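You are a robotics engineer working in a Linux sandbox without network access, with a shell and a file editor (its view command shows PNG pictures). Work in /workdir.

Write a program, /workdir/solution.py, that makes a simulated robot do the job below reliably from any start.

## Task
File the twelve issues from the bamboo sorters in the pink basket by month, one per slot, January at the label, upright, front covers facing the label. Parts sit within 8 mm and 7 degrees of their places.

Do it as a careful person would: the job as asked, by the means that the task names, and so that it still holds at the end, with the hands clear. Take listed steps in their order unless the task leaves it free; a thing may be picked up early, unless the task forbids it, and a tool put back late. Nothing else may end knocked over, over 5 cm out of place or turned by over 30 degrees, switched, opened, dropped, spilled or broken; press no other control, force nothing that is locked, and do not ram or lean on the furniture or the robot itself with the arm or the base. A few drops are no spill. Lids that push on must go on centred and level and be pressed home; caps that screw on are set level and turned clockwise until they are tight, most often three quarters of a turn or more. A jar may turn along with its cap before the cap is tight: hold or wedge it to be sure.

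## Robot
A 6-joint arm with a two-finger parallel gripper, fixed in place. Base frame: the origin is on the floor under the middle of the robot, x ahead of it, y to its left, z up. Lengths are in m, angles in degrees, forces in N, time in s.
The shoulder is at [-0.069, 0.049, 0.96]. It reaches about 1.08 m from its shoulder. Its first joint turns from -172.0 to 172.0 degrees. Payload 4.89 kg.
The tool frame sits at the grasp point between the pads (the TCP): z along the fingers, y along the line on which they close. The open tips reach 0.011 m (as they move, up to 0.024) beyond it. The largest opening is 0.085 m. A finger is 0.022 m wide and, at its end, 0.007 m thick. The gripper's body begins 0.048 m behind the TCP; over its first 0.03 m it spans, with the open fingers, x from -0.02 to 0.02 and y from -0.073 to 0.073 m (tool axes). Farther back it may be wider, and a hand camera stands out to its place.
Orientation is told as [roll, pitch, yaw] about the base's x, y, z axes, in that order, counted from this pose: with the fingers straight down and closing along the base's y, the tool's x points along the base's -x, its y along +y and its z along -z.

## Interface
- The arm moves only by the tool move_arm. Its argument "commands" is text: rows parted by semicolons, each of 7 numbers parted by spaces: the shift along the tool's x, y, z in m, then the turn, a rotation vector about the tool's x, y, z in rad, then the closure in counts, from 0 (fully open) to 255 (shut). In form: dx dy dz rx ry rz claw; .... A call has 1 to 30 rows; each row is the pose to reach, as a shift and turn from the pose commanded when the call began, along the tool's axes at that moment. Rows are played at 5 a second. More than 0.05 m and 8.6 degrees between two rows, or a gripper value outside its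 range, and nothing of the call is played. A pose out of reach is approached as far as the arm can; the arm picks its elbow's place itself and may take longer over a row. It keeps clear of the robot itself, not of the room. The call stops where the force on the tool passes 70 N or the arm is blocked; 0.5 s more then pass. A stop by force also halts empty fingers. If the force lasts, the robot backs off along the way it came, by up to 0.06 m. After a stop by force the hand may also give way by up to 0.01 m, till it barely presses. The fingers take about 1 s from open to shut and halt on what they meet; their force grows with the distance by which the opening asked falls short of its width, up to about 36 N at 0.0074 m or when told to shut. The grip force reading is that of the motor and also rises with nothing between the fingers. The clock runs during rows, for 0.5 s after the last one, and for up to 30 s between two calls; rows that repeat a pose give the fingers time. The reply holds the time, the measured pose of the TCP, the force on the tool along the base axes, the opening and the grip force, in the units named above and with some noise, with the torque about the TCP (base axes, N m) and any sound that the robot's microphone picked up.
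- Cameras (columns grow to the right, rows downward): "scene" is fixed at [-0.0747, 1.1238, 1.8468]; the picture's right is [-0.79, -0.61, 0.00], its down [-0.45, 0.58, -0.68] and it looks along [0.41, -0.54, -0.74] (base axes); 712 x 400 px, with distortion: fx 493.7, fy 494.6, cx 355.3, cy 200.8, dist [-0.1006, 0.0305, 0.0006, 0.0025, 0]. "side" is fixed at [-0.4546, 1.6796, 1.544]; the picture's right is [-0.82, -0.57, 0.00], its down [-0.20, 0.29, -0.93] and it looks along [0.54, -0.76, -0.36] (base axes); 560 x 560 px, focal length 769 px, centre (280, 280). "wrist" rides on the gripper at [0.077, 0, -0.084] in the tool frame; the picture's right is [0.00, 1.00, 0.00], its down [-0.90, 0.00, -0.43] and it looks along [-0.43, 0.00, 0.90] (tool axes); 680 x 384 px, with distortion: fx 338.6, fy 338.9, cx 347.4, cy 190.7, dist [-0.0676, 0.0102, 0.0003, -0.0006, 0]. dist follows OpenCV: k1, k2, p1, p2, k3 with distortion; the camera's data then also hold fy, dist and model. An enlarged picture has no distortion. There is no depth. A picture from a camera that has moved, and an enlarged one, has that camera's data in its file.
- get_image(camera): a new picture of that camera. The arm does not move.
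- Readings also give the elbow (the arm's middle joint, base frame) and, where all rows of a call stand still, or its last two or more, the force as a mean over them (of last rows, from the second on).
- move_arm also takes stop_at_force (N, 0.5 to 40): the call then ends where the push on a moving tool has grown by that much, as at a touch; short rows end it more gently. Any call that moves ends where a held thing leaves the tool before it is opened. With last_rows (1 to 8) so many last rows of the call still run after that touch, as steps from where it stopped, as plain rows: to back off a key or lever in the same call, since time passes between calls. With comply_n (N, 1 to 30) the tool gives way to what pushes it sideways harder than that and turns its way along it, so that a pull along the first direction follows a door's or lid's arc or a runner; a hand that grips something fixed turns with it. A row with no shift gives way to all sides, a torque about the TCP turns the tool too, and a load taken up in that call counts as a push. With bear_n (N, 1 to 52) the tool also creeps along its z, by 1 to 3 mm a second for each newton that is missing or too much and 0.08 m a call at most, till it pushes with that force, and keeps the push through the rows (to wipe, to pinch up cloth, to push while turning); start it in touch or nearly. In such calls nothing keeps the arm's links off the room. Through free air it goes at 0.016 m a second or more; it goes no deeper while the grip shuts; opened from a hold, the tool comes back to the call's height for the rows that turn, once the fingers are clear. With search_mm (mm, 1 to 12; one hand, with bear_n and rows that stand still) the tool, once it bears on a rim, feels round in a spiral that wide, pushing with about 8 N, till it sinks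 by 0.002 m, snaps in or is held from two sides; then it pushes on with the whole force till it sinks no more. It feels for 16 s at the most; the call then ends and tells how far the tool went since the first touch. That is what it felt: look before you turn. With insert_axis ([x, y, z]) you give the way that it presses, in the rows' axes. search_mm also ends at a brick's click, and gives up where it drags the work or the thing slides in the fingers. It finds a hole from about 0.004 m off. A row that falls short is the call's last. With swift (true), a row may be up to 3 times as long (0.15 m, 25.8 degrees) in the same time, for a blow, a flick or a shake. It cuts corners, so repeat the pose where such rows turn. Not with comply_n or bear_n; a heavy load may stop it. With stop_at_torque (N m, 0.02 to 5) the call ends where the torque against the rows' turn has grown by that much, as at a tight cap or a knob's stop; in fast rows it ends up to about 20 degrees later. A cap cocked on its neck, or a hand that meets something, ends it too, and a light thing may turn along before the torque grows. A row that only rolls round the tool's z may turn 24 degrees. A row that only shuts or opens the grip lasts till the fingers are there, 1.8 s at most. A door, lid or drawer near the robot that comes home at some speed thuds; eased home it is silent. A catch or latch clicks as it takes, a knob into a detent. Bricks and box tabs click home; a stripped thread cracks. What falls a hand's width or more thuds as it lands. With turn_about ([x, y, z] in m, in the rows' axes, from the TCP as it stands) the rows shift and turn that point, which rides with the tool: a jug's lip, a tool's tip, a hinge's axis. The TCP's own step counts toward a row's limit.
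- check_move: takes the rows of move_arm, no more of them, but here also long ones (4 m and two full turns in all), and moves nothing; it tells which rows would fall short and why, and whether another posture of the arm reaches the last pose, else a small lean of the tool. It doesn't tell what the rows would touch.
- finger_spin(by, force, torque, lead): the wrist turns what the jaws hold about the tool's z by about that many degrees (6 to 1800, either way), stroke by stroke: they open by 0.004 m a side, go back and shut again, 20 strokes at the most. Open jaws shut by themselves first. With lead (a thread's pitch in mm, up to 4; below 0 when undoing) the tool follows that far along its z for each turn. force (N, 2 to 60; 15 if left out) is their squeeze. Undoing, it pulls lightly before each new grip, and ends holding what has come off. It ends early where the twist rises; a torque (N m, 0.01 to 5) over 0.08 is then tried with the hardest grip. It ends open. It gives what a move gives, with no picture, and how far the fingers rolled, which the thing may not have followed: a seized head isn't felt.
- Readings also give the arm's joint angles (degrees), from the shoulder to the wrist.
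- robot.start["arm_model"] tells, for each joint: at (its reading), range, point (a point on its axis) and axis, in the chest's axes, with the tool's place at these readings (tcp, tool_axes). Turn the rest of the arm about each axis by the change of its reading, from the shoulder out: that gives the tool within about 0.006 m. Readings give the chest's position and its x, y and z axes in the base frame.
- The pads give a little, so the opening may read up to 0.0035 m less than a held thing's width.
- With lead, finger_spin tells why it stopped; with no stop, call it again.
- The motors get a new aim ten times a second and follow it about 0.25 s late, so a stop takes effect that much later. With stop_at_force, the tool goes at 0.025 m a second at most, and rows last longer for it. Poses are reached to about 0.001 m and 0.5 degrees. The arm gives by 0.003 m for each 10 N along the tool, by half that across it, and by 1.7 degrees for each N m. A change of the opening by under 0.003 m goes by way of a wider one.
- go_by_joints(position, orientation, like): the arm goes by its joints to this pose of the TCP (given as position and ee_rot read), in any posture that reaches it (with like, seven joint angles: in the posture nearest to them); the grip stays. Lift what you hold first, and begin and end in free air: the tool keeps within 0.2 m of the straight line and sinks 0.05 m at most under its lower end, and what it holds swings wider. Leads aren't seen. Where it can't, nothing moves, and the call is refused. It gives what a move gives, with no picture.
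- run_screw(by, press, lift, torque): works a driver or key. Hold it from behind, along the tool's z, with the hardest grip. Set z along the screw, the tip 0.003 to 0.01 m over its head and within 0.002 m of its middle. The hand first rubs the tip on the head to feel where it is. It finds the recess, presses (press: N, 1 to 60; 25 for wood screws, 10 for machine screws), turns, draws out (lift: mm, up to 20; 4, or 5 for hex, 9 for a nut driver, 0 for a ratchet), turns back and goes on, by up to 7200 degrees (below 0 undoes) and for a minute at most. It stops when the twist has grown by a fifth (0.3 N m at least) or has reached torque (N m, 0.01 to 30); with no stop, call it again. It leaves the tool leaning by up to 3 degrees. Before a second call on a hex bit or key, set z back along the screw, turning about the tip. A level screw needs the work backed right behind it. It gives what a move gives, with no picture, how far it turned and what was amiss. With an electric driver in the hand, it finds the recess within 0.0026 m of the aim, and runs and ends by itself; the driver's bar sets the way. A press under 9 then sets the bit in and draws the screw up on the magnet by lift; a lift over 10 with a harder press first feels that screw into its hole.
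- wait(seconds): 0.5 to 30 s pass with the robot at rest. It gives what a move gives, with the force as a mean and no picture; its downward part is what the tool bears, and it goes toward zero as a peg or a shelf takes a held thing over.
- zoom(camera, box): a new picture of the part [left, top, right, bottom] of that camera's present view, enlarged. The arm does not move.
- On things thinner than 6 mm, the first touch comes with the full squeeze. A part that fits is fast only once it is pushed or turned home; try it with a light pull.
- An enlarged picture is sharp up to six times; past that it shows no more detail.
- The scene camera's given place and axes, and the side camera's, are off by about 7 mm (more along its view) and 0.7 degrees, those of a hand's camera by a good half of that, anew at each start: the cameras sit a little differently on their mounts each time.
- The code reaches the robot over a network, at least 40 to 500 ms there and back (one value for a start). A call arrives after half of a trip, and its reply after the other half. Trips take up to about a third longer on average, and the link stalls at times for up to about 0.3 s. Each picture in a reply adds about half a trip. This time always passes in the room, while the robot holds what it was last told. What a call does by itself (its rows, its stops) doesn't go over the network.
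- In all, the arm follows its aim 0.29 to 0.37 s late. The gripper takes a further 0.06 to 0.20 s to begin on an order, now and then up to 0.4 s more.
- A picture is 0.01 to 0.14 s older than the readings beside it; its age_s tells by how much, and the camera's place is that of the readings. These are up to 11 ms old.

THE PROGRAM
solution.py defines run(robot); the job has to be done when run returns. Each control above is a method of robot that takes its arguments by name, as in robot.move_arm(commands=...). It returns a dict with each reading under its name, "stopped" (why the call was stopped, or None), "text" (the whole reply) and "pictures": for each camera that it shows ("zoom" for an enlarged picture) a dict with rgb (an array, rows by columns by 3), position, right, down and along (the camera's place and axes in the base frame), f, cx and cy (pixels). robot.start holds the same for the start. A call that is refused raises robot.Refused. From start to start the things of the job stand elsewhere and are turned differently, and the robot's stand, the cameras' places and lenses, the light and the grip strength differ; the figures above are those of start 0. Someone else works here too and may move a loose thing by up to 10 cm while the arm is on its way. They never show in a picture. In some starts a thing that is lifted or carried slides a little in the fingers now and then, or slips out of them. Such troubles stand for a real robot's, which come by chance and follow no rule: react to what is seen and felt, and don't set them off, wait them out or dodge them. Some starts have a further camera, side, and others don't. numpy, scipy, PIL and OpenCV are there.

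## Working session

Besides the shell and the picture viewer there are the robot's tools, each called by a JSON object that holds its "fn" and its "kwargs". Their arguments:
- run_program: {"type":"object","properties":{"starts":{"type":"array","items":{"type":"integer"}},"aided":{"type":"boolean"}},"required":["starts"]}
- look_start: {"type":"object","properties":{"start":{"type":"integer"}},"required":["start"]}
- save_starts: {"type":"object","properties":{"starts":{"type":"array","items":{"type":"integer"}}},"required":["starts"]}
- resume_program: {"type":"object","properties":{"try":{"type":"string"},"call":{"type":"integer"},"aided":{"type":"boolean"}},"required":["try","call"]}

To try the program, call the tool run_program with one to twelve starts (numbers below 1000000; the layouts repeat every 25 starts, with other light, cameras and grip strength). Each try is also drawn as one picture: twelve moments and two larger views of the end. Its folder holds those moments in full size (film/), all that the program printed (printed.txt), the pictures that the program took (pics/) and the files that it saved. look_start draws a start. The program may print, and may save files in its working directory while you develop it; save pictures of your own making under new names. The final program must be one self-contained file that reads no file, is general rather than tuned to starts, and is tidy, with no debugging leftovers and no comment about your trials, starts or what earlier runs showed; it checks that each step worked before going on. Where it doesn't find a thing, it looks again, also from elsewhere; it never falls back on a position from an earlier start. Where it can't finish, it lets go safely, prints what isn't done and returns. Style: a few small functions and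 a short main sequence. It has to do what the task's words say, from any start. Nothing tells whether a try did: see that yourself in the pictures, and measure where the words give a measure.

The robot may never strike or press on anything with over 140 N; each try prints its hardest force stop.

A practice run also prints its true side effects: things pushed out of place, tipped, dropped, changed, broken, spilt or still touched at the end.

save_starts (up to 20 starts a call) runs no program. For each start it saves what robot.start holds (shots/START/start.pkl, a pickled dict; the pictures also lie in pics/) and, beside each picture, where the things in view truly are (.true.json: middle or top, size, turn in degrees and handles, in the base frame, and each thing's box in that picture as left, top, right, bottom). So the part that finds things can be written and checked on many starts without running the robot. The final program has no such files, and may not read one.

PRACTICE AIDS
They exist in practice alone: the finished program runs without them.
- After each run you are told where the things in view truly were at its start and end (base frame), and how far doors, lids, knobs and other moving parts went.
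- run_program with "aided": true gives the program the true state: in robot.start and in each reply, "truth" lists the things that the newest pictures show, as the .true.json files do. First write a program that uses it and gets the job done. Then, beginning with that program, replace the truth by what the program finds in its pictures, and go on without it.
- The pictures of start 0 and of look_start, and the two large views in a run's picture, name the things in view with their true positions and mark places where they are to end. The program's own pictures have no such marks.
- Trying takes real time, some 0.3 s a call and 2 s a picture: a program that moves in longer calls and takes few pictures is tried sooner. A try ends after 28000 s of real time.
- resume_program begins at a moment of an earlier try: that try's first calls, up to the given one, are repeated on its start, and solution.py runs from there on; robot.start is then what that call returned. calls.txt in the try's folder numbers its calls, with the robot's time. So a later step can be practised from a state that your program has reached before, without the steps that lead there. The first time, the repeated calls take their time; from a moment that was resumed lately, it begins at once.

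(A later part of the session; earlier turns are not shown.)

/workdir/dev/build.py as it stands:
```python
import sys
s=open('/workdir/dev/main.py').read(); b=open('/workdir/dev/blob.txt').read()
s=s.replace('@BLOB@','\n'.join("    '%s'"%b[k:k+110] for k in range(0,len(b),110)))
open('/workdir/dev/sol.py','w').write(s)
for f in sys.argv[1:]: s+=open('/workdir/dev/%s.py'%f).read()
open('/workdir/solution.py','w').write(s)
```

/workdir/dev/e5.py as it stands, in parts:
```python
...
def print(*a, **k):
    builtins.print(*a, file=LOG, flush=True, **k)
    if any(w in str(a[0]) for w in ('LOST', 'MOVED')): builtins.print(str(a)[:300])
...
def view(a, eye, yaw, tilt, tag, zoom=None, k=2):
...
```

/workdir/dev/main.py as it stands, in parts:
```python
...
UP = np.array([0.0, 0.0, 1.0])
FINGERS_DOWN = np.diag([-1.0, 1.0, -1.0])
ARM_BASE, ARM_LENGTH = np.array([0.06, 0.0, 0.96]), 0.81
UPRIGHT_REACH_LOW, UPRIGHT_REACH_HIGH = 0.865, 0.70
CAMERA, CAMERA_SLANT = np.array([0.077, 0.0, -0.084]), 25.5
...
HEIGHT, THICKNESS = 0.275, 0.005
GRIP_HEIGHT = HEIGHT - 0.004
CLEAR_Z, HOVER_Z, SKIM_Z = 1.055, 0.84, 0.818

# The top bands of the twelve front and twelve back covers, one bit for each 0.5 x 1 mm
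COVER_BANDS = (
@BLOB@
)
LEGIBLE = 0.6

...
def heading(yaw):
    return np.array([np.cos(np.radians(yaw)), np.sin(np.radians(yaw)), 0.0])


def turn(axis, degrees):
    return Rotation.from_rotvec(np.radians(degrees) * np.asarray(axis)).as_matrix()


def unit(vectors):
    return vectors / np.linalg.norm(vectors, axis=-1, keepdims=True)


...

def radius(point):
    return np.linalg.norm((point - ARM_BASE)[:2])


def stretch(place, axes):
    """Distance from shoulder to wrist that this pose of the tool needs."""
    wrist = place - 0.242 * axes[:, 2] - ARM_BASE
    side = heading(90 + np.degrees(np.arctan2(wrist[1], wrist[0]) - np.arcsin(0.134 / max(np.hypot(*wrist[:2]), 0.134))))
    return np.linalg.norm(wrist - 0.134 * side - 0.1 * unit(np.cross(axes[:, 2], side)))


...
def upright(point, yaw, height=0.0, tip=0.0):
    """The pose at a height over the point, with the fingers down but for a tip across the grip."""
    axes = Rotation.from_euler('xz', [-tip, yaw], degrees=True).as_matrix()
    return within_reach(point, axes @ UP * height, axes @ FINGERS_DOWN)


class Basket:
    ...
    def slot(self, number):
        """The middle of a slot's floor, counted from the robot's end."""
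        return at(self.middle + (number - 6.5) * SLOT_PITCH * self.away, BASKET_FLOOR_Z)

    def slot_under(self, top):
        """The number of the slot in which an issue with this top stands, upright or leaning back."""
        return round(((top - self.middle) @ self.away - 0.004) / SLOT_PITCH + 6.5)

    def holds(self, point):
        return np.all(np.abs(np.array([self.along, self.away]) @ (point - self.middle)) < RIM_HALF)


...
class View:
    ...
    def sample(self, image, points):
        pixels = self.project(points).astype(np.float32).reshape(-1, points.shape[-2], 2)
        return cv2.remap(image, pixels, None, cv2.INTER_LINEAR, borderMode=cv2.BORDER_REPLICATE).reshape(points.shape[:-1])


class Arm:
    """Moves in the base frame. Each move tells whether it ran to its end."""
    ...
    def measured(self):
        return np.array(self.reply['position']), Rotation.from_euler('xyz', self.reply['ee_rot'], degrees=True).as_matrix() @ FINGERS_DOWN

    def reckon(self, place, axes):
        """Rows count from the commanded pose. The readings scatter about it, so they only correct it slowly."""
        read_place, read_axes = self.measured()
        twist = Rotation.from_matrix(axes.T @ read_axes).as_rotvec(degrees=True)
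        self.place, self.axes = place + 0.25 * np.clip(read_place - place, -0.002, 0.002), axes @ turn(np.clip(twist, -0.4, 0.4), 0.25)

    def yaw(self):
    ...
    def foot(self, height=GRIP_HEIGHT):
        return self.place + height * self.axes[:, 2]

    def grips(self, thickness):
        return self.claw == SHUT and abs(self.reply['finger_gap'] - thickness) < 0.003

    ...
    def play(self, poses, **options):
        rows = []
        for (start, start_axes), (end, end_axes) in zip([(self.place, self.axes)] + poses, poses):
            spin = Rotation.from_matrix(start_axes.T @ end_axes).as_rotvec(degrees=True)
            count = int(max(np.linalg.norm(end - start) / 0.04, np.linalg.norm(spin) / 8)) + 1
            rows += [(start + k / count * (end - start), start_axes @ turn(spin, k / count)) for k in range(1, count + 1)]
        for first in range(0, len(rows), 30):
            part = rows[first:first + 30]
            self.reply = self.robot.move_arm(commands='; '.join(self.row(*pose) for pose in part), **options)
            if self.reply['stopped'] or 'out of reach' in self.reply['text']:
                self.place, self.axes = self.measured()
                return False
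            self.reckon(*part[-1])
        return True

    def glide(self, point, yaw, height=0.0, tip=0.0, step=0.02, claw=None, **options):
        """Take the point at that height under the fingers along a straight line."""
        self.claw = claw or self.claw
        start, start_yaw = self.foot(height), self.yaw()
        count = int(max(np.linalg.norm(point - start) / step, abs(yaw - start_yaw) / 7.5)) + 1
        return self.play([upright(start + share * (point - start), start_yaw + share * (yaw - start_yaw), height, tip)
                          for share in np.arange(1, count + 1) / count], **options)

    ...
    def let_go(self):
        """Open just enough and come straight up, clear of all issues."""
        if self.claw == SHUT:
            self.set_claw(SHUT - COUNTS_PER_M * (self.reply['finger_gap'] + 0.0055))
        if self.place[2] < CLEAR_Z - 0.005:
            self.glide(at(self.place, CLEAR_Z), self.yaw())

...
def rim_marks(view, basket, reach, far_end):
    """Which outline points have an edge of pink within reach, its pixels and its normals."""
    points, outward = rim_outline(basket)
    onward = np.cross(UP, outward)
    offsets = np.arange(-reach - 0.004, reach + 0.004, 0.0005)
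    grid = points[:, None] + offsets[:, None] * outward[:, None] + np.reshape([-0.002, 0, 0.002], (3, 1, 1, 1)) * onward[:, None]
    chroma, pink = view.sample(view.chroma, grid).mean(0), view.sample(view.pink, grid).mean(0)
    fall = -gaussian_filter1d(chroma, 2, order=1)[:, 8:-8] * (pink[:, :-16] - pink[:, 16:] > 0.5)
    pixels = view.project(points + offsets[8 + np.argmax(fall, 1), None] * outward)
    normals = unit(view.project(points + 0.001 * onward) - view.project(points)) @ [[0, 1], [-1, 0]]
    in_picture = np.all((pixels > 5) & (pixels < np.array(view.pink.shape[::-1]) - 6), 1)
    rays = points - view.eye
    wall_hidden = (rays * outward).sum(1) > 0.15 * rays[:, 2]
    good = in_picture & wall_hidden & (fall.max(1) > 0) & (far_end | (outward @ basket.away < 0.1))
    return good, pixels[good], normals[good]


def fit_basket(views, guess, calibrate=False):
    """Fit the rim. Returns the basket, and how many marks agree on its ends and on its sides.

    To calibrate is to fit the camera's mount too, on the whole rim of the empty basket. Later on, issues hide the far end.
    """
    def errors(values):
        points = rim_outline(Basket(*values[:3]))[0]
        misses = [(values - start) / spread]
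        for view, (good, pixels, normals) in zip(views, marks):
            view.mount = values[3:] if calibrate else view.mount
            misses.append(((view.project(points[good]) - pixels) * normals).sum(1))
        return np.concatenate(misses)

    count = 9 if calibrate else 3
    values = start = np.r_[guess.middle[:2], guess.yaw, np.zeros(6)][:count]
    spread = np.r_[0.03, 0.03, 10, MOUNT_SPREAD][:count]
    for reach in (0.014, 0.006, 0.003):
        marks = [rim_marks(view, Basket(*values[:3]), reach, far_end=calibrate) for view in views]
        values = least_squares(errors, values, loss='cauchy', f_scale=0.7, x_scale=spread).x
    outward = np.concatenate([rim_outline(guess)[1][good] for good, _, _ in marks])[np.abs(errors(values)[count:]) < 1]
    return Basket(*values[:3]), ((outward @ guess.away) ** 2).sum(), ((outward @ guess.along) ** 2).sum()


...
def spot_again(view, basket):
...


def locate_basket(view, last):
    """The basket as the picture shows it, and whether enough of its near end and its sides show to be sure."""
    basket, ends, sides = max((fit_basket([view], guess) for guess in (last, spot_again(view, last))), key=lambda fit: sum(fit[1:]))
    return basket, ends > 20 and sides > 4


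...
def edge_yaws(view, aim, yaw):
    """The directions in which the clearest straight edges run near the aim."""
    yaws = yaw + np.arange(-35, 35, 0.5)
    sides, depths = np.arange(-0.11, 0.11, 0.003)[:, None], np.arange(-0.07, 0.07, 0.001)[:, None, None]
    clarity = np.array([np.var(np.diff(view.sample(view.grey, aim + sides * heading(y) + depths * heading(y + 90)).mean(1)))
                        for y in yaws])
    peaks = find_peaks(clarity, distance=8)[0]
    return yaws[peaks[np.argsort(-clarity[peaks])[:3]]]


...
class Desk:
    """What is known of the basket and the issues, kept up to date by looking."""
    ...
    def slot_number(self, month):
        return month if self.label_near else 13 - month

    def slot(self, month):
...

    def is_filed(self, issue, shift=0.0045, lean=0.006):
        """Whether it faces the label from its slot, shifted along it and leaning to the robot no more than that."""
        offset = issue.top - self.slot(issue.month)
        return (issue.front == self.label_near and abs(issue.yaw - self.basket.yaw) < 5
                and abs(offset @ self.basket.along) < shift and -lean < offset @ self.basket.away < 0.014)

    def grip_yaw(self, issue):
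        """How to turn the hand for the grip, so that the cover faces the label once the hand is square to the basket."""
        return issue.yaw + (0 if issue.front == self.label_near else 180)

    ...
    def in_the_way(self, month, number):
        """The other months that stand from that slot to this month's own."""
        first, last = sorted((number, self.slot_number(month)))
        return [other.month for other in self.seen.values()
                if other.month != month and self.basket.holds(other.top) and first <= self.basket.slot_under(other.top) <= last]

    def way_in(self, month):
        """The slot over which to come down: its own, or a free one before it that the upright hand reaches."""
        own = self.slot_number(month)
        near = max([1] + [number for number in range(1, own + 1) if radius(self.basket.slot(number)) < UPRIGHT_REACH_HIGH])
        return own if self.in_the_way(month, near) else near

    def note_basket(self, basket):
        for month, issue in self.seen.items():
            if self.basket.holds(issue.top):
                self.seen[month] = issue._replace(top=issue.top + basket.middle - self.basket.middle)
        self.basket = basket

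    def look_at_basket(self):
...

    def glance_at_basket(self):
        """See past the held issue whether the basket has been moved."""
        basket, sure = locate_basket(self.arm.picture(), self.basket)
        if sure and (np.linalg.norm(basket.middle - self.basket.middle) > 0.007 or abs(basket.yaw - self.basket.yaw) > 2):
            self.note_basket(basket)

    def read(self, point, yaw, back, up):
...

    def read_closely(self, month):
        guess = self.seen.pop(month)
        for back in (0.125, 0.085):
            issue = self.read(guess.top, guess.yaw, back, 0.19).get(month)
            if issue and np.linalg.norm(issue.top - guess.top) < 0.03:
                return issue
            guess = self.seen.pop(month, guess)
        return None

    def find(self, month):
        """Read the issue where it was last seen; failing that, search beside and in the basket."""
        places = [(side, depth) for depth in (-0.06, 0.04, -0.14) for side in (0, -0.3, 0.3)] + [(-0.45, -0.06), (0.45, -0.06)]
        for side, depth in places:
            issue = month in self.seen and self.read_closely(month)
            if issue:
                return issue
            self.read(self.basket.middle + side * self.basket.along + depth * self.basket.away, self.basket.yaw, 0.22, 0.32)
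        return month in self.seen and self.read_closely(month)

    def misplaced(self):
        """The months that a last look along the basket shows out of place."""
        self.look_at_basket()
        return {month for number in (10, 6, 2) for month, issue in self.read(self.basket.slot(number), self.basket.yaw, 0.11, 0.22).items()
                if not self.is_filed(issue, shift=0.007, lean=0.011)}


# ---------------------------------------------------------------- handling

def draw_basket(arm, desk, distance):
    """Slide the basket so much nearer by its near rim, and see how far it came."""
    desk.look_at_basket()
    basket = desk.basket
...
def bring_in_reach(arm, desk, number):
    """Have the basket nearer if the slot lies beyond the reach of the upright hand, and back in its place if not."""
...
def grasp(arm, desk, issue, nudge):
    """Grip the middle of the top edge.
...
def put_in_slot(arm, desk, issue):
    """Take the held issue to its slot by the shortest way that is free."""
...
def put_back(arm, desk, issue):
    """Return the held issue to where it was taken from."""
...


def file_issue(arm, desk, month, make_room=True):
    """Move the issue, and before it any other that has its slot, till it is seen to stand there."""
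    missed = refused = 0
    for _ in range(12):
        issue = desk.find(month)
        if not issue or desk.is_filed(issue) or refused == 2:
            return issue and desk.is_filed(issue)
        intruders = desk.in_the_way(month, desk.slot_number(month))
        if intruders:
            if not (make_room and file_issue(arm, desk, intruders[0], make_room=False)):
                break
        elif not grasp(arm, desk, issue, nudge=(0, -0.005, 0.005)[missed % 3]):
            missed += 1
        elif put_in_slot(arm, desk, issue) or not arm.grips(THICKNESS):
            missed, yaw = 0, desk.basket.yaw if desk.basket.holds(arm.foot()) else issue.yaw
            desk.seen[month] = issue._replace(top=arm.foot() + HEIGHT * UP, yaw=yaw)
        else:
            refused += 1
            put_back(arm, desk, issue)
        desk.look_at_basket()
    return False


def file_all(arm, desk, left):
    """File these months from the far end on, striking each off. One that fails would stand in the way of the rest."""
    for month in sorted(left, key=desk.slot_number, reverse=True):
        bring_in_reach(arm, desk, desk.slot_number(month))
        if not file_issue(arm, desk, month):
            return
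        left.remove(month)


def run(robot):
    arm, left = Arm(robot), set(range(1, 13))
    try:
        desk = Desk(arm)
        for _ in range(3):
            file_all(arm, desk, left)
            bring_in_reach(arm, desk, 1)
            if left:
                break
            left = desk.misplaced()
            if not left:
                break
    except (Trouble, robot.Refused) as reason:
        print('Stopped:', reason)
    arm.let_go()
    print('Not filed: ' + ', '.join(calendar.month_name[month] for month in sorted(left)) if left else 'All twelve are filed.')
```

```bash
cd /workdir; python3 - <<'E'
s=open('dev/main.py').read()
def rep(a,b,n=1):
    global s
    assert s.count(a)==n,(a,s.count(a))
    s=s.replace(a,b)
rep('''    side = heading(90 + np.degrees(np.arctan2(wrist[1], wrist[0]) - np.arcsin(0.134 / max(np.hypot(*wrist[:2]), 0.134))))
    return np.linalg.norm(wrist - 0.134 * side - 0.1 * unit(np.cross(axes[:, 2], side)))
''','''    swing = np.arctan2(wrist[1], wrist[0]) - np.arcsin(WRIST_ASIDE / max(np.hypot(*wrist[:2]), WRIST_ASIDE))
    side = heading(90 + np.degrees(swing))
    return np.linalg.norm(wrist - WRIST_ASIDE * side - WRIST_LINK * unit(np.cross(axes[:, 2], side)))
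''')
rep("place - 0.242 * axes[:, 2]","place - HAND_LENGTH * axes[:, 2]")
rep("UPRIGHT_REACH_LOW, UPRIGHT","WRIST_ASIDE, WRIST_LINK, HAND_LENGTH = 0.134, 0.1, 0.242\nUPRIGHT_REACH_LOW, UPRIGHT")
rep('''        return cv2.remap(image, pixels, None, cv2.INTER_LINEAR, borderMode=cv2.BORDER_REPLICATE).reshape(points.shape[:-1])
''','''        values = cv2.remap(image, pixels, None, cv2.INTER_LINEAR, borderMode=cv2.BORDER_REPLICATE)
        return values.reshape(points.shape[:-1])
''')
rep('''        return np.array(self.reply['position']), Rotation.from_euler('xyz', self.reply['ee_rot'], degrees=True).as_matrix() @ FINGERS_DOWN
''','''        rotation = Rotation.from_euler('xyz', self.reply['ee_rot'], degrees=True)
        return np.array(self.reply['position']), rotation.as_matrix() @ FINGERS_DOWN
''')
rep('''        self.place, self.axes = place + 0.25 * np.clip(read_place - place, -0.002, 0.002), axes @ turn(np.clip(twist, -0.4, 0.4), 0.25)
''','''        self.place = place + 0.25 * np.clip(read_place - place, -0.002, 0.002)
        self.axes = axes @ turn(np.clip(twist, -0.4, 0.4), 0.25)
''')
rep('''            rows += [(start + k / count * (end - start), start_axes @ turn(spin, k / count)) for k in range(1, count + 1)]
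''','''            rows += [(start + share * (end - start), start_axes @ turn(spin, share)) for share in shares(count)]
''')
rep('''        return self.play([upright(start + share * (point - start), start_yaw + share * (yaw - start_yaw), height, tip)
                          for share in np.arange(1, count + 1) / count], **options)''','''        return self.play([upright(start + share * (point - start), start_yaw + share * (yaw - start_yaw), height, tip)
                          for share in shares(count)], **options)''')
rep('''def radius(point):''','''def shares(count):
    return np.arange(1, count + 1) / count


def radius(point):''')
rep('''    grid = points[:, None] + offsets[:, None] * outward[:, None] + np.reshape([-0.002, 0, 0.002], (3, 1, 1, 1)) * onward[:, None]
''','''    grid = np.array([(points + step * onward)[:, None] + offsets[:, None] * outward[:, None] for step in (-0.002, 0, 0.002)])
''')
rep('''    To calibrate is to fit the camera's mount too, on the whole rim of the empty basket. Later on, issues hide the far end.
''','''    To calibrate is to fit the camera's mount too, on the whole rim of the empty basket.
    Otherwise the far end is left out, since issues may hide it.
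''')
rep('''    basket, ends, sides = max((fit_basket([view], guess) for guess in (last, spot_again(view, last))), key=lambda fit: sum(fit[1:]))
''','''    fits = [fit_basket([view], guess) for guess in (last, spot_again(view, last))]
    basket, ends, sides = max(fits, key=lambda fit: sum(fit[1:]))
''')
rep('''    clarity = np.array([np.var(np.diff(view.sample(view.grey, aim + sides * heading(y) + depths * heading(y + 90)).mean(1)))
                        for y in yaws])
''','''    profiles = [view.sample(view.grey, aim + sides * heading(y) + depths * heading(y + 90)).mean(1) for y in yaws]
    clarity = np.diff(profiles).var(1)
''')
rep('''"""How to turn the hand for the grip, so that the cover faces the label once the hand is square to the basket."""''','''"""The hand's yaw for a grip that brings the front cover to the label once the hand is square to the basket."""''')
rep('''        return [other.month for other in self.seen.values()
                if other.month != month and self.basket.holds(other.top) and first <= self.basket.slot_under(other.top) <= last]
''','''        return [other.month for other in self.in_basket()
                if other.month != month and first <= self.basket.slot_under(other.top) <= last]
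''')
rep('''    def is_filed(self, issue''','''    def in_basket(self):
        return [issue for issue in self.seen.values() if self.basket.holds(issue.top)]

    def is_filed(self, issue''')
rep('''        for month, issue in self.seen.items():
            if self.basket.holds(issue.top):
                self.seen[month] = issue._replace(top=issue.top + basket.middle - self.basket.middle)
''','''        for issue in self.in_basket():
            self.seen[issue.month] = issue._replace(top=issue.top + basket.middle - self.basket.middle)
''')
rep('''        near = max([1] + [number for number in range(1, own + 1) if radius(self.basket.slot(number)) < UPRIGHT_REACH_HIGH])
''','''        near = next((number for number in range(own, 1, -1) if radius(self.basket.slot(number)) < UPRIGHT_REACH_HIGH), 1)
''')
rep('''        if sure and (np.linalg.norm(basket.middle - self.basket.middle) > 0.007 or abs(basket.yaw - self.basket.yaw) > 2):
''','''        moved = np.linalg.norm(basket.middle - self.basket.middle) > 0.007 or abs(basket.yaw - self.basket.yaw) > 2
        if sure and moved:
''')
old=s[s.index("    def find(self, month):"):s.index("# ---------------------------------------------------------------- handling")]
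rep(old,'''    def find(self, month):
        """Read the issue where it was last seen; failing that, search beside and in the basket."""
        basket = self.basket
        for side, depth in SEARCH_PLACES:
            issue = self.read_closely(month)
            if issue:
                return issue
            self.read(basket.middle + side * basket.along + depth * basket.away, basket.yaw, 0.22, 0.32)
        return self.read_closely(month)

    def misplaced(self):
        """The months that are not seen in their slots, neither by a look along the basket nor by a closer one."""
        def in_place(issue):
            return issue and self.is_filed(issue, shift=0.007, lean=0.011)

        self.look_at_basket()
        readings = [self.read(self.basket.slot(number), self.basket.yaw, 0.11, 0.22) for number in (10, 6, 2)]
        doubtful = [month for month in MONTHS if not any(in_place(found.get(month)) for found in readings)]
        return {month for month in doubtful if not in_place(self.find(month))}


''')
rep('''        guess = self.seen.pop(month)
        for back in (0.125, 0.085):
''','''        """Read the issue anew where it was last seen, from two angles if need be."""
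        if month not in self.seen:
            return None
        guess = self.seen.pop(month)
        for back in (0.125, 0.085):
''')
rep('''CLEAR_Z, HOVER_Z, SKIM_Z = 1.055, 0.84, 0.818
''','''CLEAR_Z, HOVER_Z, SKIM_Z = 1.055, 0.84, 0.818
MONTHS = range(1, 13)

# Where to search for issues: how far beside and beyond the middle of the basket
SEARCH_PLACES = [(side, depth) for depth in (-0.06, 0.04, -0.14) for side in (0, -0.3, 0.3)]
SEARCH_PLACES += [(-0.45, -0.06), (0.45, -0.06)]
''')
old=s[s.index("def run(robot):"):]
rep(old,'''def run(robot):
    arm, left = Arm(robot), set(MONTHS)
    try:
        desk = Desk(arm)
        for _ in range(3):
            file_all(arm, desk, left)
            bring_in_reach(arm, desk, 1)
            if left:
                break
            left = desk.misplaced()
            if not left:
                break
    except (Trouble, robot.Refused) as reason:
        print('Stopped:', reason)
    arm.let_go()
    names = ', '.join(calendar.month_name[month] for month in sorted(left))
    print('Not filed: ' + names if left else 'All twelve are filed.')
''')
open('dev/main.py','w').write(s)
E
awk 'length>120{print FNR": "length}' dev/main.py; python3 dev/build.py; sed -n 1,95p solution.py | cut -c1-130
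```

```text
256: 125
456: 121
"""File twelve monthly issues from their sorters in the slotted basket, January at the label.

The basket is found by its pink rim, an issue by the month printed under its top edge.
The slots are filled from the far end, so that each issue can be read again where it stands.
"""
import base64
import calendar
import zlib
from collections import namedtuple

import cv2
import numpy as np
from scipy.ndimage import gaussian_filter, gaussian_filter1d, uniform_filter1d
from scipy.optimize import least_squares
from scipy.signal import find_peaks
from scipy.spatial.transform import Rotation

# The robot
UP = np.array([0.0, 0.0, 1.0])
FINGERS_DOWN = np.diag([-1.0, 1.0, -1.0])
ARM_BASE, ARM_LENGTH = np.array([0.06, 0.0, 0.96]), 0.81
WRIST_ASIDE, WRIST_LINK, HAND_LENGTH = 0.134, 0.1, 0.242
UPRIGHT_REACH_LOW, UPRIGHT_REACH_HIGH = 0.865, 0.70
CAMERA, CAMERA_SLANT = np.array([0.077, 0.0, -0.084]), 25.5
MOUNT_SPREAD = np.array([0.006, 0.006, 0.012, 0.012, 0.012, 0.012])
OPEN, WIDE, AJAR, LOOSE, SHUT = 0, 150, 213, 225, 255
COUNTS_PER_M, FINGER_ROOM = 3000, 0.0225

# The things
RIM_Z, RIM_HALF, RIM_CORNER, RIM_WIDTH = 0.818, np.array([0.1355, 0.1565]), 0.03, 0.012
SLOT_PITCH, TEETH_Z, BASKET_FLOOR_Z, SORTER_FLOOR_Z = 0.021, 0.804, 0.729, 0.732
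HEIGHT, THICKNESS = 0.275, 0.005
GRIP_HEIGHT = HEIGHT - 0.004
CLEAR_Z, HOVER_Z, SKIM_Z = 1.055, 0.84, 0.818
MONTHS = range(1, 13)

# Where to search for issues: how far beside and beyond the middle of the basket
SEARCH_PLACES = [(side, depth) for depth in (-0.06, 0.04, -0.14) for side in (0, -0.3, 0.3)]
SEARCH_PLACES += [(-0.45, -0.06), (0.45, -0.06)]

# The top bands of the twelve front and twelve back covers, one bit for each 0.5 x 1 mm
COVER_BANDS = (
    'c-rk-&u<&Y6`t`JS{hz+WE&`GWa}l6e?SH=G|GC3qDU_NBNRAjFFBatMFxa&6bg|KMC9IdV8#9)J!n)KRStG|?ZJRYPyqGjUC?OP(1zPLGy9vA'
    '<pfS6Df>Ryuy$u>mYVnN_ujWOLgz8U#bJa5fB_q!7kUgM2?8(z3g`EIoE$TZ19X54`4hvgyaED_;~2~lwx9hOs}WSqr;f-qLJuXYFskliBeTk<'
    '^Z<RT$7fc-DQY2r#4Ggi@iYvbkiy46a5oGKxJu2|!|?I!u#7X}B%DqnaKaQg38xWG)R^x9KJ49LIA)Luu%|Y*8>1Zl+8Cx-mPsdfh`i4&p!3NY'
    'w&-42Cc`U4Wurpz9Ku#7#-0b~uIJ8qwTK6dd`S+B;?=d2e3p;<aNdUBJc+qc<g40A%;Omhd|(`?@oIE{Veg7}DDVEGl&xdfD;qe2L)6pk6Ou^;'
    '^$76GDVY-S<+WzZ(dcM22J}a_N4LLjum<n)shCbBYcyxxMx5z019rkj4sjZJ{I=0bk?h1p=1h1NXCS*AWT<C5p6LuT;7H~fAIQ&tGRx$$aex!$'
    '5mK$-sq|%56^PZddip%W8;UJ1<%W8i!BKi>d$vb5`V#$d|7a_(DvShSkh{w=%|B@TH$0vkN!IL6ce}gYVF%D1c3GE$*6bUwAKTH$d7YW(OqMlC'
    '23%au{B5Dmgd1-1*;MV7R7L)Rsz~L(0_(AmhezR}x+#6uL)}!U-iqUOtrnq-|9^}^dj<$>-}Xn|=un9bODnXI!jGuUZeE7kZ1KIO`An3~P)1x('
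    '8L2Z!=?u<{i9Y|no9S`rT#u8jh=kTFTvkNqS7*c#n`#WRAVaci>>45ckvg+{@pWe5t!@`R0F>`3!guu?x_{5A26J4R^8m<MeNh=dclfqTg&_=1'
    '{`qh)9eTsJ01r6xa6rB#-x{yzsXFt{er5$-f_~=B8NS&<PMqy|Wf|dSYAxp^a<Uu*{g11AAcEkS9rnspJvZ?xD!%|nqy7lgWrsYq89YM!p=@SG'
    'Fe0NfUdkEtPR=xHx;DGeI`jQ${Y=7>#G7J};o6(p2w9{w48JL`iYX<MPbk^XOW5As&Y-i2H_0Y>hM(aXk^WdZ1I#!#!|`N1-WYG}Gr&%#)*0N}'
    '#9sln$N>o_P;M(^l}i3RDwF*~#nyD|5IPs$;N9Wl;p1J6-#lqZ7vRvCZiSPCGfHV@F=vYXOx)2}`tOJ{c>BU~=FP(DY`oQ1mKEAS`?XH(o{3e)'
    'LcYG<n)9O5y2_IdWcHjztezRW13eDp*gGZLZ8%eK7Lsah*DF+epi8hfL@^lq+AFqEw!^}6zV=^g9@1(^r1O1DPpuBUk^B@!!LRPcGc)D#UG`Tq'
    'A{0~J<=sJdH%|TTZujel&kSyGDyZuOVd6Hc+RQ&qXPn0UMl-_w#{Kwrx_4nYv$&&4RRS{FvpwqRY>}RcpvefFj);6=<qRv^1wi|YbU@H_ZtBTv'
    'i*vKwJ08nJohVz$m`IN^d)~}4>m+}!*0XvwoI2V^rFy)7yqzfMJ?0pgApyVPStvUlP7aQ?z0q5VZBJ^CYxw#_aUgYP3u^}D^d@o7WZp4+xj4gc'
    '{w;n$Sm7;xkyTON%gi@iTe1c#Er|SSP=sg(ilPcCpZOZGrew|?NKIisNK+KgyqIVIAjjMD>*Y19$g~PcnRfh3eXFTB!(+~PF=x&^t2>;1*b(5&'
    'y@jr`O1$^*0nR65W`946GuLkxbjCO><IN}oi+m#cT7$+?gC_5|wxAOzdYh^_r`%~Ozxk49OQE8Ze2MZMDlp@8hi=$`T`qiQ!0K5UwjA|;!8&s?'
    'Ih7T!PbS_(zO>l~Y>aLW?(q)y4!s;_<o5!KI#b}xF8Sbh-J3Z8C~5Xaj=~jNR*QhdV468^obPPF=!L}Ii#_2;xVCR=YeP8PmJs%FcpSb4Ou_>='
    'D&Po=ie8O~kUJ7W7f=#=p_5#zM$LNvalTWly@*#+Ysq=i_B+4Y1fW(t8Bh18qU(PgkeLx0GwRy{`kOJ_%cQJ>%J^V9(-RthLZ6`D%|VC3C<lmZ'
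    'tJmrgR_Q8j8*LJe_%o6XT~C<2(yr7cYISoJ+BhM<tP-zfOA?7HGEqfA2W64~R3L#?BeW6MW0TwDH-v;-`)2)4{aRb!ks+_C=V#Y**VM5Zvdp_C'
    'HH`rYu#bG?f`oC(?jkE1QAQa*G}@>aXsn}k$bARd+z^mo0crsP;zR4e9XPWF=i{--<tta#me!VnD!_bR833MCo|rq-r9SnIzz85YO>{M4$G>Qx'
    'VZb3%A>oc}@Sw$m>()%mG%FEIvs$Y*tIeh6(n``D`C*_z(NZ*z21U{QLAkSK{6tYl0t*6aU^9n3W*zn!{CN!jwn1A6oP(!-J<*9kqWW*CC2$n9'
    'q!w!lkH=8;w5P(1p7ybtyb=;5QH~yy$`p!n3(B}?p)>b{yPzWvpp}8vn#-?h$qMEHD2ofoXE)~8`9~7%TM<-y0ksn0AX`aAWShow5<orVW7iNi'
    'vsFE`T>i?-xY)6RnhGsQXsd0mYFMi+sK9&$H#=O{T(bI6SC~nGRYNOr-9>YCQF?SKsl_U%)=|)H==u!SxG|_CxG|tZx<hx29r6^ja@)%I8G|8?'
    'RQKJEuqqt^-s9;IZBpR{9eUcMuNSl^>b(cXOWk>c(tvK+W#?VSWr(DokzYUQpw9pu_?Lqgb~LIAi}=%4(6(=eKfsM|>~DVkeEAE&=gYqb{K0xD'
    '|C5C6XPC(JTxii;31dwVzq^260dB3{s^4ngZp*sx4%ce43_|H}$#I7-x0l=Hc9!weN0YbsI$sxGtbV@wiNYThx}qUImc30>3C;V>H1eBqQiVx}'
    'fCgq;`_0lJFe8V6Fs(i{Bwx@tq9)*MeSYRU(np?ivVnyeUqKdv7E<1WSeiRxq%MPq{O`8*EOPgQifiAg-vnH%UoWoB^PWbjlVzx!a2?n2n`@7n'
    'k1XhA%mS=OwY6r;cYMcH|KWknbss@B=MI}z)ylfVGTUspUi;KFOOJ~j1(A5n&8)|)T;`^7tbO8=jK7xn%xhO`W(6Wym9EF*6Td>vuKS~xW~M(f'
    '2lL%gw)47Lc!yL*8EM3CTzbJ8T7$-3dS{dw^2=8Ox$00W9h1vNosF&h+Z4$3md;!w$#fG{VNUf9(#HWbKhi&Fp>-U<4Dj5iNWSNcUAbgt-yG($'
    'd?>RV@;u4%3M#(uDY^@%9nU$35eGv*%fX7|U@PVz=Go6p_1!Jtpz)Njv;2=TE)#3!6vljHtys<G1JDRtYYfk1wy!nD9IEWutZbSKGh09F<=ARV'
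    'atiYCYQ!$9T3Z5KSuT#0su0aO(6g#JckqIYG$LKlsHS`gvhO?7<2cBE_LwnCO}ME_hWQqZ&M_Z!HN$3e5u2Z)RJBCP=cSCnSjKsa{{f_7B|8'
)
LEGIBLE = 0.6

Issue = namedtuple('Issue', 'score month front top yaw')


class Trouble(Exception):
    """The job cannot go on."""


# ---------------------------------------------------------------- geometry

def heading(yaw):
    return np.array([np.cos(np.radians(yaw)), np.sin(np.radians(yaw)), 0.0])


def turn(axis, degrees):
    return Rotation.from_rotvec(np.radians(degrees) * np.asarray(axis)).as_matrix()


def unit(vectors):
    return vectors / np.linalg.norm(vectors, axis=-1, keepdims=True)
```

```bash
cd /workdir; python3 - <<'E'
s=open('dev/main.py').read()
def rep(a,b,n=1):
    global s
    assert s.count(a)==n,(a,s.count(a))
    s=s.replace(a,b)
rep('''    grid = np.array([(points + step * onward)[:, None] + offsets[:, None] * outward[:, None] for step in (-0.002, 0, 0.002)])
''','''    across = points[:, None] + offsets[:, None] * outward[:, None]
    grid = np.array([across + step * onward[:, None] for step in (-0.002, 0, 0.002)])
''')
rep('''        near = next((number for number in range(own, 1, -1) if radius(self.basket.slot(number)) < UPRIGHT_REACH_HIGH), 1)
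''','''        near = next((k for k in range(own, 1, -1) if radius(self.basket.slot(k)) < UPRIGHT_REACH_HIGH), 1)
''')
old=s[s.index("def file_issue("):s.index("def file_all(")]
rep(old,'''def move_issue(arm, desk, issue):
    """Take the gripped issue to its slot and note where to look for it. Returns False if it had to go back."""
    name = calendar.month_name[issue.month]
    seated = put_in_slot(arm, desk, issue)
    if not arm.grips(THICKNESS):
        print(name, 'slipped out of the fingers.')
    elif not seated:
        print(name, 'did not go in and is taken back.')
        put_back(arm, desk, issue)
        return False
    yaw = desk.basket.yaw if desk.basket.holds(arm.foot()) else issue.yaw
    desk.seen[issue.month] = issue._replace(top=arm.foot() + HEIGHT * UP, yaw=yaw)
    return True


def file_issue(arm, desk, month, make_room=True):
    """Move the issue, and before it any other that has its slot, till it is seen to stand there."""
    missed = refused = 0
    for _ in range(12):
        issue = desk.find(month)
        if not issue or desk.is_filed(issue) or refused == 2:
            return issue and desk.is_filed(issue)
        intruders = desk.in_the_way(month, desk.slot_number(month))
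        if intruders:
            if not (make_room and file_issue(arm, desk, intruders[0], make_room=False)):
                break
        elif grasp(arm, desk, issue, nudge=(0, -0.005, 0.005)[missed % 3]):
            missed = 0
            refused += not move_issue(arm, desk, issue)
        else:
            missed += 1
            print(calendar.month_name[month], 'was not gripped.')
        desk.look_at_basket()
    return False


''')
open('dev/main.py','w').write(s)
E
awk 'length>120{print FNR": "length}' dev/main.py; python3 dev/build.py; python3 -c "import solution"; rm -rf __pycache__; sed -n '/^class Desk/,$p' solution.py
```

```text
class Desk:
    """What is known of the basket and the issues, kept up to date by looking."""

    def __init__(self, arm):
        self.arm, self.seen, self.drawn = arm, {}, 0.0
        self.basket = find_basket(arm)
        self.label_near = label_is_near(arm, self.basket)

    def slot_number(self, month):
        return month if self.label_near else 13 - month

    def slot(self, month):
        return self.basket.slot(self.slot_number(month))

    def in_basket(self):
        return [issue for issue in self.seen.values() if self.basket.holds(issue.top)]

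    def is_filed(self, issue, shift=0.0045, lean=0.006):
        """Whether it faces the label from its slot, shifted along it and leaning to the robot no more than that."""
        offset = issue.top - self.slot(issue.month)
        return (issue.front == self.label_near and abs(issue.yaw - self.basket.yaw) < 5
                and abs(offset @ self.basket.along) < shift and -lean < offset @ self.basket.away < 0.014)

    def grip_yaw(self, issue):
        """The hand's yaw for a grip that brings the front cover to the label once the hand is square to the basket."""
        return issue.yaw + (0 if issue.front == self.label_near else 180)

    def sidestep(self, issue):
        """How far the hand has to keep to one side of the issue for the fingers to clear its neighbours."""
        offsets = [other.top - issue.top for other in self.seen.values() if other.month != issue.month]
        gaps = [offset @ heading(issue.yaw + 90) for offset in offsets if np.linalg.norm(offset) < 0.05]
        least = max([gap + FINGER_ROOM for gap in gaps if gap < 0] + [-0.02])
        most = min([gap - FINGER_ROOM for gap in gaps if gap > 0] + [0.02])
        return np.clip(np.clip(0, least, most) if least < most else (least + most) / 2, -0.008, 0.008)

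    def in_the_way(self, month, number):
        """The other months that stand from that slot to this month's own."""
        first, last = sorted((number, self.slot_number(month)))
        return [other.month for other in self.in_basket()
                if other.month != month and first <= self.basket.slot_under(other.top) <= last]

    def way_in(self, month):
        """The slot over which to come down: its own, or a free one before it that the upright hand reaches."""
        own = self.slot_number(month)
        near = next((k for k in range(own, 1, -1) if radius(self.basket.slot(k)) < UPRIGHT_REACH_HIGH), 1)
        return own if self.in_the_way(month, near) else near

    def note_basket(self, basket):
        for issue in self.in_basket():
            self.seen[issue.month] = issue._replace(top=issue.top + basket.middle - self.basket.middle)
        self.basket = basket

    def look_at_basket(self):
        basket = self.basket
        for back in (0.18, 0.18, 0.14, 0.21):
            basket, sure = locate_basket(self.arm.look(basket.middle, basket.yaw + 90, back, 0.5), basket)
            if sure:
                return self.note_basket(basket)
        raise Trouble('the basket went out of sight')

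    def glance_at_basket(self):
        """See past the held issue whether the basket has been moved."""
        basket, sure = locate_basket(self.arm.picture(), self.basket)
        moved = np.linalg.norm(basket.middle - self.basket.middle) > 0.007 or abs(basket.yaw - self.basket.yaw) > 2
        if sure and moved:
            self.note_basket(basket)

    def read(self, point, yaw, back, up):
        aim = at(point, HEIGHT + (BASKET_FLOOR_Z if self.basket.holds(point) else SORTER_FLOOR_Z))
        found = read_issues(self.arm.look(aim, yaw + 90, back, up), aim, yaw)
        self.seen.update(found)
        return found

    def read_closely(self, month):
        """Read the issue anew where it was last seen, from two angles if need be."""
        if month not in self.seen:
            return None
        guess = self.seen.pop(month)
        for back in (0.125, 0.085):
            issue = self.read(guess.top, guess.yaw, back, 0.19).get(month)
            if issue and np.linalg.norm(issue.top - guess.top) < 0.03:
                return issue
            guess = self.seen.pop(month, guess)
        return None

    def find(self, month):
        """Read the issue where it was last seen; failing that, search beside and in the basket."""
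        basket = self.basket
        for side, depth in SEARCH_PLACES:
            issue = self.read_closely(month)
            if issue:
                return issue
            self.read(basket.middle + side * basket.along + depth * basket.away, basket.yaw, 0.22, 0.32)
        return self.read_closely(month)

    def misplaced(self):
        """The months that are not seen in their slots, neither by a look along the basket nor by a closer one."""
        def in_place(issue):
            return issue and self.is_filed(issue, shift=0.007, lean=0.011)

        self.look_at_basket()
        readings = [self.read(self.basket.slot(number), self.basket.yaw, 0.11, 0.22) for number in (10, 6, 2)]
        doubtful = [month for month in MONTHS if not any(in_place(found.get(month)) for found in readings)]
        return {month for month in doubtful if not in_place(self.find(month))}


# ---------------------------------------------------------------- handling

def draw_basket(arm, desk, distance):
    """Slide the basket so much nearer by its near rim, and see how far it came."""
    desk.look_at_basket()
    basket = desk.basket
    rim = basket.middle - (RIM_HALF[1] - RIM_WIDTH / 2) * basket.away + 0.002 * UP
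    gripped = (arm.travel(upright(at(rim, CLEAR_Z), basket.yaw), WIDE) and arm.glide(rim, basket.yaw, stop_at_force=6)
               and arm.set_claw(SHUT) and arm.grips(RIM_WIDTH))
    if gripped:
        arm.glide(rim - distance * basket.away, basket.yaw, step=0.008)
    desk.look_at_basket()
    desk.drawn += gripped * (basket.middle - desk.basket.middle) @ basket.away


def bring_in_reach(arm, desk, number):
    """Have the basket nearer if the slot lies beyond the reach of the upright hand, and back in its place if not."""
    for _ in range(4):
        excess = radius(desk.basket.slot(number) + desk.drawn * desk.basket.away) - UPRIGHT_REACH_LOW
        distance = max(0.0, excess + 0.012 - desk.drawn) if excess > 0 else -desk.drawn
        if abs(distance) > 0.008:
            draw_basket(arm, desk, distance)


def grasp(arm, desk, issue, nudge):
    """Grip the middle of the top edge.

    The thin fingertips go in first and take the issue aside, to make room for the thicker part behind them.
    """
    yaw = desk.grip_yaw(issue)
    aside = (desk.sidestep(issue) + nudge) * heading(issue.yaw + 90)
    entry, grip = issue.top + 0.35 * aside, issue.top + aside
    return (arm.travel(upright(entry + 0.042 * UP, yaw), AJAR)
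            and arm.glide(entry + 0.020 * UP, yaw, stop_at_force=5)
            and arm.glide(grip + 0.020 * UP, yaw, claw=LOOSE, stop_at_force=5)
            and arm.glide(grip - HEIGHT * UP, yaw, GRIP_HEIGHT, stop_at_force=5)
            and arm.set_claw(SHUT) and arm.grips(THICKNESS))


def carry(arm, point, z, yaw, tip=0.0, **options):
    """Take the foot of the issue to that height over the point, if it is still in the hand."""
    return arm.grips(THICKNESS) and arm.glide(at(point, z), yaw, GRIP_HEIGHT, tip, **options)


def lift(arm, z):
    return carry(arm, arm.foot(), z, arm.yaw())


def lower(arm, floor, yaw, tip=0.0):
    """Feel the held issue down into a slot, trying a little to either side where it sticks."""
    for nudge in (0, 0.004, -0.004, 0.008, -0.008):
        aim = floor + nudge * heading(yaw + 90)
        if carry(arm, aim, min(arm.foot()[2], HOVER_Z), yaw, tip, stop_at_force=6):
            carry(arm, aim, floor[2], yaw, tip, stop_at_force=8)
        if arm.foot()[2] < TEETH_Z - 0.03:
            return arm.grips(THICKNESS)
        if arm.foot()[2] > HOVER_Z + 0.01 or not lift(arm, HOVER_Z):
            break
        arm.place, arm.axes = arm.measured()
    return False


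def bring_over(arm, desk, month):
    """Lift the issue over the others, and come down over a slot once the basket has been seen from there."""
    number = desk.way_in(month)
    if not (lift(arm, CLEAR_Z) and carry(arm, desk.basket.slot(number), CLEAR_Z, desk.basket.yaw)):
        return False
    desk.glance_at_basket()
    return (carry(arm, desk.basket.slot(number), CLEAR_Z, desk.basket.yaw)
            and carry(arm, desk.basket.slot(number), HOVER_Z, desk.basket.yaw, stop_at_force=6))


def skim(arm, desk, month):
    """Move on to the issue's own slot close over the teeth, or higher if it brushes them."""
    for z in (SKIM_Z, HOVER_Z):
        if lift(arm, z):
            desk.glance_at_basket()
            if carry(arm, desk.slot(month), z, desk.basket.yaw, stop_at_force=3):
                return True
    return False


def seat(arm, desk, month):
    """Go in tipped clear of the issue behind, straighten up, and set the issue down."""
    slot, yaw = desk.slot(month), desk.basket.yaw
    if not lower(arm, slot, yaw, tip=-1.2):
        return False
    carry(arm, slot, arm.foot()[2], yaw, tip=0.7)
    carry(arm, slot, slot[2], yaw, tip=0.7, stop_at_force=8)
    return True


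def put_in_slot(arm, desk, issue):
    """Take the held issue to its slot by the shortest way that is free."""
    month, basket = issue.month, desk.basket
    if desk.is_filed(issue, shift=0.03):
        return lift(arm, BASKET_FLOOR_Z + 0.005) and seat(arm, desk, month)
    near = (basket.holds(issue.top) and issue.front == desk.label_near
            and not desk.in_the_way(month, basket.slot_under(issue.top)))
    return (near or bring_over(arm, desk, month)) and skim(arm, desk, month) and seat(arm, desk, month)


def put_back(arm, desk, issue):
    """Return the held issue to where it was taken from."""
    yaw = desk.grip_yaw(issue)
    return lift(arm, CLEAR_Z) and carry(arm, issue.top, CLEAR_Z, yaw) and lower(arm, issue.top - HEIGHT * UP, yaw)


def move_issue(arm, desk, issue):
    """Take the gripped issue to its slot and note where to look for it. Returns False if it had to go back."""
    name = calendar.month_name[issue.month]
    seated = put_in_slot(arm, desk, issue)
    if not arm.grips(THICKNESS):
        print(name, 'slipped out of the fingers.')
    elif not seated:
        print(name, 'did not go in and is taken back.')
        put_back(arm, desk, issue)
        return False
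    yaw = desk.basket.yaw if desk.basket.holds(arm.foot()) else issue.yaw
    desk.seen[issue.month] = issue._replace(top=arm.foot() + HEIGHT * UP, yaw=yaw)
    return True


def file_issue(arm, desk, month, make_room=True):
    """Move the issue, and before it any other that has its slot, till it is seen to stand there."""
    missed = refused = 0
    for _ in range(12):
        issue = desk.find(month)
        if not issue or desk.is_filed(issue) or refused == 2:
            return issue and desk.is_filed(issue)
        intruders = desk.in_the_way(month, desk.slot_number(month))
        if intruders:
            if not (make_room and file_issue(arm, desk, intruders[0], make_room=False)):
                break
        elif grasp(arm, desk, issue, nudge=(0, -0.005, 0.005)[missed % 3]):
            missed = 0
            refused += not move_issue(arm, desk, issue)
        else:
            missed += 1
            print(calendar.month_name[month], 'was not gripped.')
        desk.look_at_basket()
    return False


def file_all(arm, desk, left):
    """File these months from the far end on, striking each off. One that fails would stand in the way of the rest."""
    for month in sorted(left, key=desk.slot_number, reverse=True):
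        bring_in_reach(arm, desk, desk.slot_number(month))
        if not file_issue(arm, desk, month):
            return
        left.remove(month)


def run(robot):
    arm, left = Arm(robot), set(MONTHS)
    try:
        desk = Desk(arm)
        for _ in range(3):
            file_all(arm, desk, left)
            bring_in_reach(arm, desk, 1)
            if left:
                break
            left = desk.misplaced()
            if not left:
                break
    except (Trouble, robot.Refused) as reason:
        print('Stopped:', reason)
    arm.let_go()
    names = ', '.join(calendar.month_name[month] for month in sorted(left))
    print('Not filed: ' + names if left else 'All twelve are filed.')
```

{"fn": "run_program", "kwargs": {"starts": [201,202,208]}}

```text
start 201: the program ran to its end; ended at 1071 s after 424 calls; force stops 0; side effects: none; picture: runs/020_start201/film.png
truly, at the start (base frame, m): slotted basket middle [0.598, 0.541, 0.769], turned -48.0 degrees; monthly issue middle [0.312, 0.653, 0.87], turned -40.0 degrees; monthly issue middle [0.337, 0.677, 0.87], turned -40.0 degrees; monthly issue middle [0.358, 0.703, 0.87], turned 140.0 degrees; monthly issue middle [0.378, 0.731, 0.87], turned 140.0 degrees; monthly issue middle [0.405, 0.753, 0.87], turned -40.0 degrees; monthly issue middle [0.424, 0.781, 0.87], turned -40.0 degrees; monthly issue middle [0.72, 0.252, 0.87], turned -36.0 degrees; monthly issue middle [0.74, 0.279, 0.87], turned -36.0 degrees; monthly issue middle [0.764, 0.303, 0.87], turned 144.0 degrees; monthly issue middle [0.784, 0.331, 0.87], turned -36.0 degrees; monthly issue middle [0.804, 0.359, 0.87], turned -36.0 degrees; monthly issue middle [0.821, 0.388, 0.87], turned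 -36.0 degrees; bamboo sorter middle [0.372, 0.719, 0.757], turned -40.0 degrees
truly, at the end (base frame, m): slotted basket middle [0.595, 0.539, 0.769], turned -48.0 degrees; monthly issue middle [0.605, 0.547, 0.867], turned -48.0 degrees; monthly issue middle [0.528, 0.477, 0.866], turned -48.0 degrees; monthly issue middle [0.668, 0.604, 0.866], turned -48.0 degrees; monthly issue middle [0.555, 0.503, 0.866], turned -48.0 degrees; monthly issue middle [0.637, 0.576, 0.866], turned -48.0 degrees; monthly issue middle [0.574, 0.519, 0.866], turned -48.0 degrees; monthly issue middle [0.652, 0.59, 0.867], turned -48.0 degrees; monthly issue middle [0.51, 0.46, 0.866], turned -48.0 degrees; monthly issue middle [0.59, 0.533, 0.867], turned -48.0 degrees; monthly issue middle [0.684, 0.618, 0.866], turned -48.0 degrees; monthly issue middle [0.543, 0.492, 0.866], turned -48.0 degrees; monthly issue middle [0.621, 0.563, 0.866], turned -48.0 degrees
truly, parts that move: parcel scale tare button slides from 0 (shut) to 2 (open) mm: -0 at the start, -0 to -0 on the way, -0 at the end; front half of issue eighteen turns from 0 (shut) to 178 (open) degrees: -0 at the start, -0 to -0 on the way, -0 at the end
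All twelve are filed.

start 202: the program ran to its end; ended at 882 s after 400 calls; force stops 0; side effects: none; picture: runs/020_start202/film.png
truly, at the start (base frame, m): slotted basket middle [0.54, 0.514, 0.769], turned -46.0 degrees; monthly issue middle [0.256, 0.636, 0.87], turned -50.0 degrees; monthly issue middle [0.284, 0.655, 0.87], turned -50.0 degrees; monthly issue middle [0.31, 0.677, 0.87], turned 130.0 degrees; monthly issue middle [0.334, 0.702, 0.87], turned 130.0 degrees; monthly issue middle [0.363, 0.719, 0.87], turned -50.0 degrees; monthly issue middle [0.387, 0.743, 0.87], turned -50.0 degrees; monthly issue middle [0.674, 0.219, 0.87], turned -43.0 degrees; monthly issue middle [0.697, 0.244, 0.87], turned -43.0 degrees; monthly issue middle [0.724, 0.265, 0.87], turned 137.0 degrees; monthly issue middle [0.747, 0.29, 0.87], turned -43.0 degrees; monthly issue middle [0.77, 0.315, 0.87], turned -43.0 degrees; monthly issue middle [0.791, 0.342, 0.87], turned -43.0 degrees; bamboo sorter middle [0.731, 0.277, 0.757], turned -43.0 degrees
truly, at the end (base frame, m): slotted basket middle [0.54, 0.514, 0.769], turned -46.0 degrees; monthly issue middle [0.549, 0.524, 0.866], turned -46.0 degrees; monthly issue middle [0.474, 0.45, 0.866], turned -46.0 degrees; monthly issue middle [0.608, 0.584, 0.866], turned -46.0 degrees; monthly issue middle [0.502, 0.481, 0.867], turned -45.0 degrees; monthly issue middle [0.579, 0.554, 0.866], turned -46.0 degrees; monthly issue middle [0.519, 0.495, 0.866], turned -46.0 degrees; monthly issue middle [0.594, 0.568, 0.867], turned -46.0 degrees; monthly issue middle [0.458, 0.432, 0.866], turned -46.0 degrees; monthly issue middle [0.529, 0.509, 0.866], turned -45.0 degrees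; monthly issue middle [0.624, 0.597, 0.867], turned -46.0 degrees; monthly issue middle [0.491, 0.464, 0.866], turned -46.0 degrees; monthly issue middle [0.564, 0.539, 0.866], turned -46.0 degrees
truly, parts that move: parcel scale tare button slides from 0 (shut) to 2 (open) mm: -0 at the start, -0 to -0 on the way, -0 at the end; front half of issue eighteen turns from 0 (shut) to 178 (open) degrees: -0 at the start, -0 to -0 on the way, -0 at the end
All twelve are filed.

start 208: the program ran to its end; ended at 989 s after 424 calls; force stops 0; side effects: none; picture: runs/020_start208/film.png
truly, at the start (base frame, m): slotted basket middle [0.57, 0.599, 0.769], turned -43.0 degrees; monthly issue middle [0.278, 0.686, 0.87], turned -45.0 degrees; monthly issue middle [0.304, 0.708, 0.87], turned -45.0 degrees; monthly issue middle [0.328, 0.732, 0.87], turned 135.0 degrees; monthly issue middle [0.35, 0.758, 0.87], turned 135.0 degrees; monthly issue middle [0.379, 0.778, 0.87], turned -45.0 degrees; monthly issue middle [0.401, 0.804, 0.87], turned -45.0 degrees; monthly issue middle [0.663, 0.318, 0.87], turned -65.0 degrees; monthly issue middle [0.694, 0.333, 0.87], turned -65.0 degrees; monthly issue middle [0.728, 0.342, 0.87], turned 115.0 degrees; monthly issue middle [0.758, 0.356, 0.87], turned -65.0 degrees; monthly issue middle [0.789, 0.371, 0.87], turned -65.0 degrees; monthly issue middle [0.818, 0.388, 0.87], turned -65.0 degrees
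truly, at the end (base frame, m): slotted basket middle [0.568, 0.598, 0.769], turned -43.0 degrees; monthly issue middle [0.578, 0.609, 0.866], turned -43.0 degrees; monthly issue middle [0.506, 0.532, 0.866], turned -43.0 degrees; monthly issue middle [0.635, 0.67, 0.866], turned -43.0 degrees; monthly issue middle [0.532, 0.564, 0.867], turned -43.0 degrees; monthly issue middle [0.608, 0.637, 0.867], turned -43.0 degrees; monthly issue middle [0.549, 0.578, 0.866], turned -43.0 degrees; monthly issue middle [0.621, 0.654, 0.866], turned -43.0 degrees; monthly issue middle [0.492, 0.516, 0.866], turned -43.0 degrees; monthly issue middle [0.558, 0.593, 0.866], turned -43.0 degrees; monthly issue middle [0.65, 0.684, 0.867], turned -43.0 degrees; monthly issue middle [0.52, 0.547, 0.866], turned -43.0 degrees; monthly issue middle [0.592, 0.623, 0.867], turned -43.0 degrees
truly, parts that move: front half of issue eighteen turns from 0 (shut) to 178 (open) degrees: -0 at the start, -0 to -0 on the way, -0 at the end; parcel scale tare button slides from 0 (shut) to 2 (open) mm: -0 at the start, -0 to -0 on the way, -0 at the end
All twelve are filed.
```

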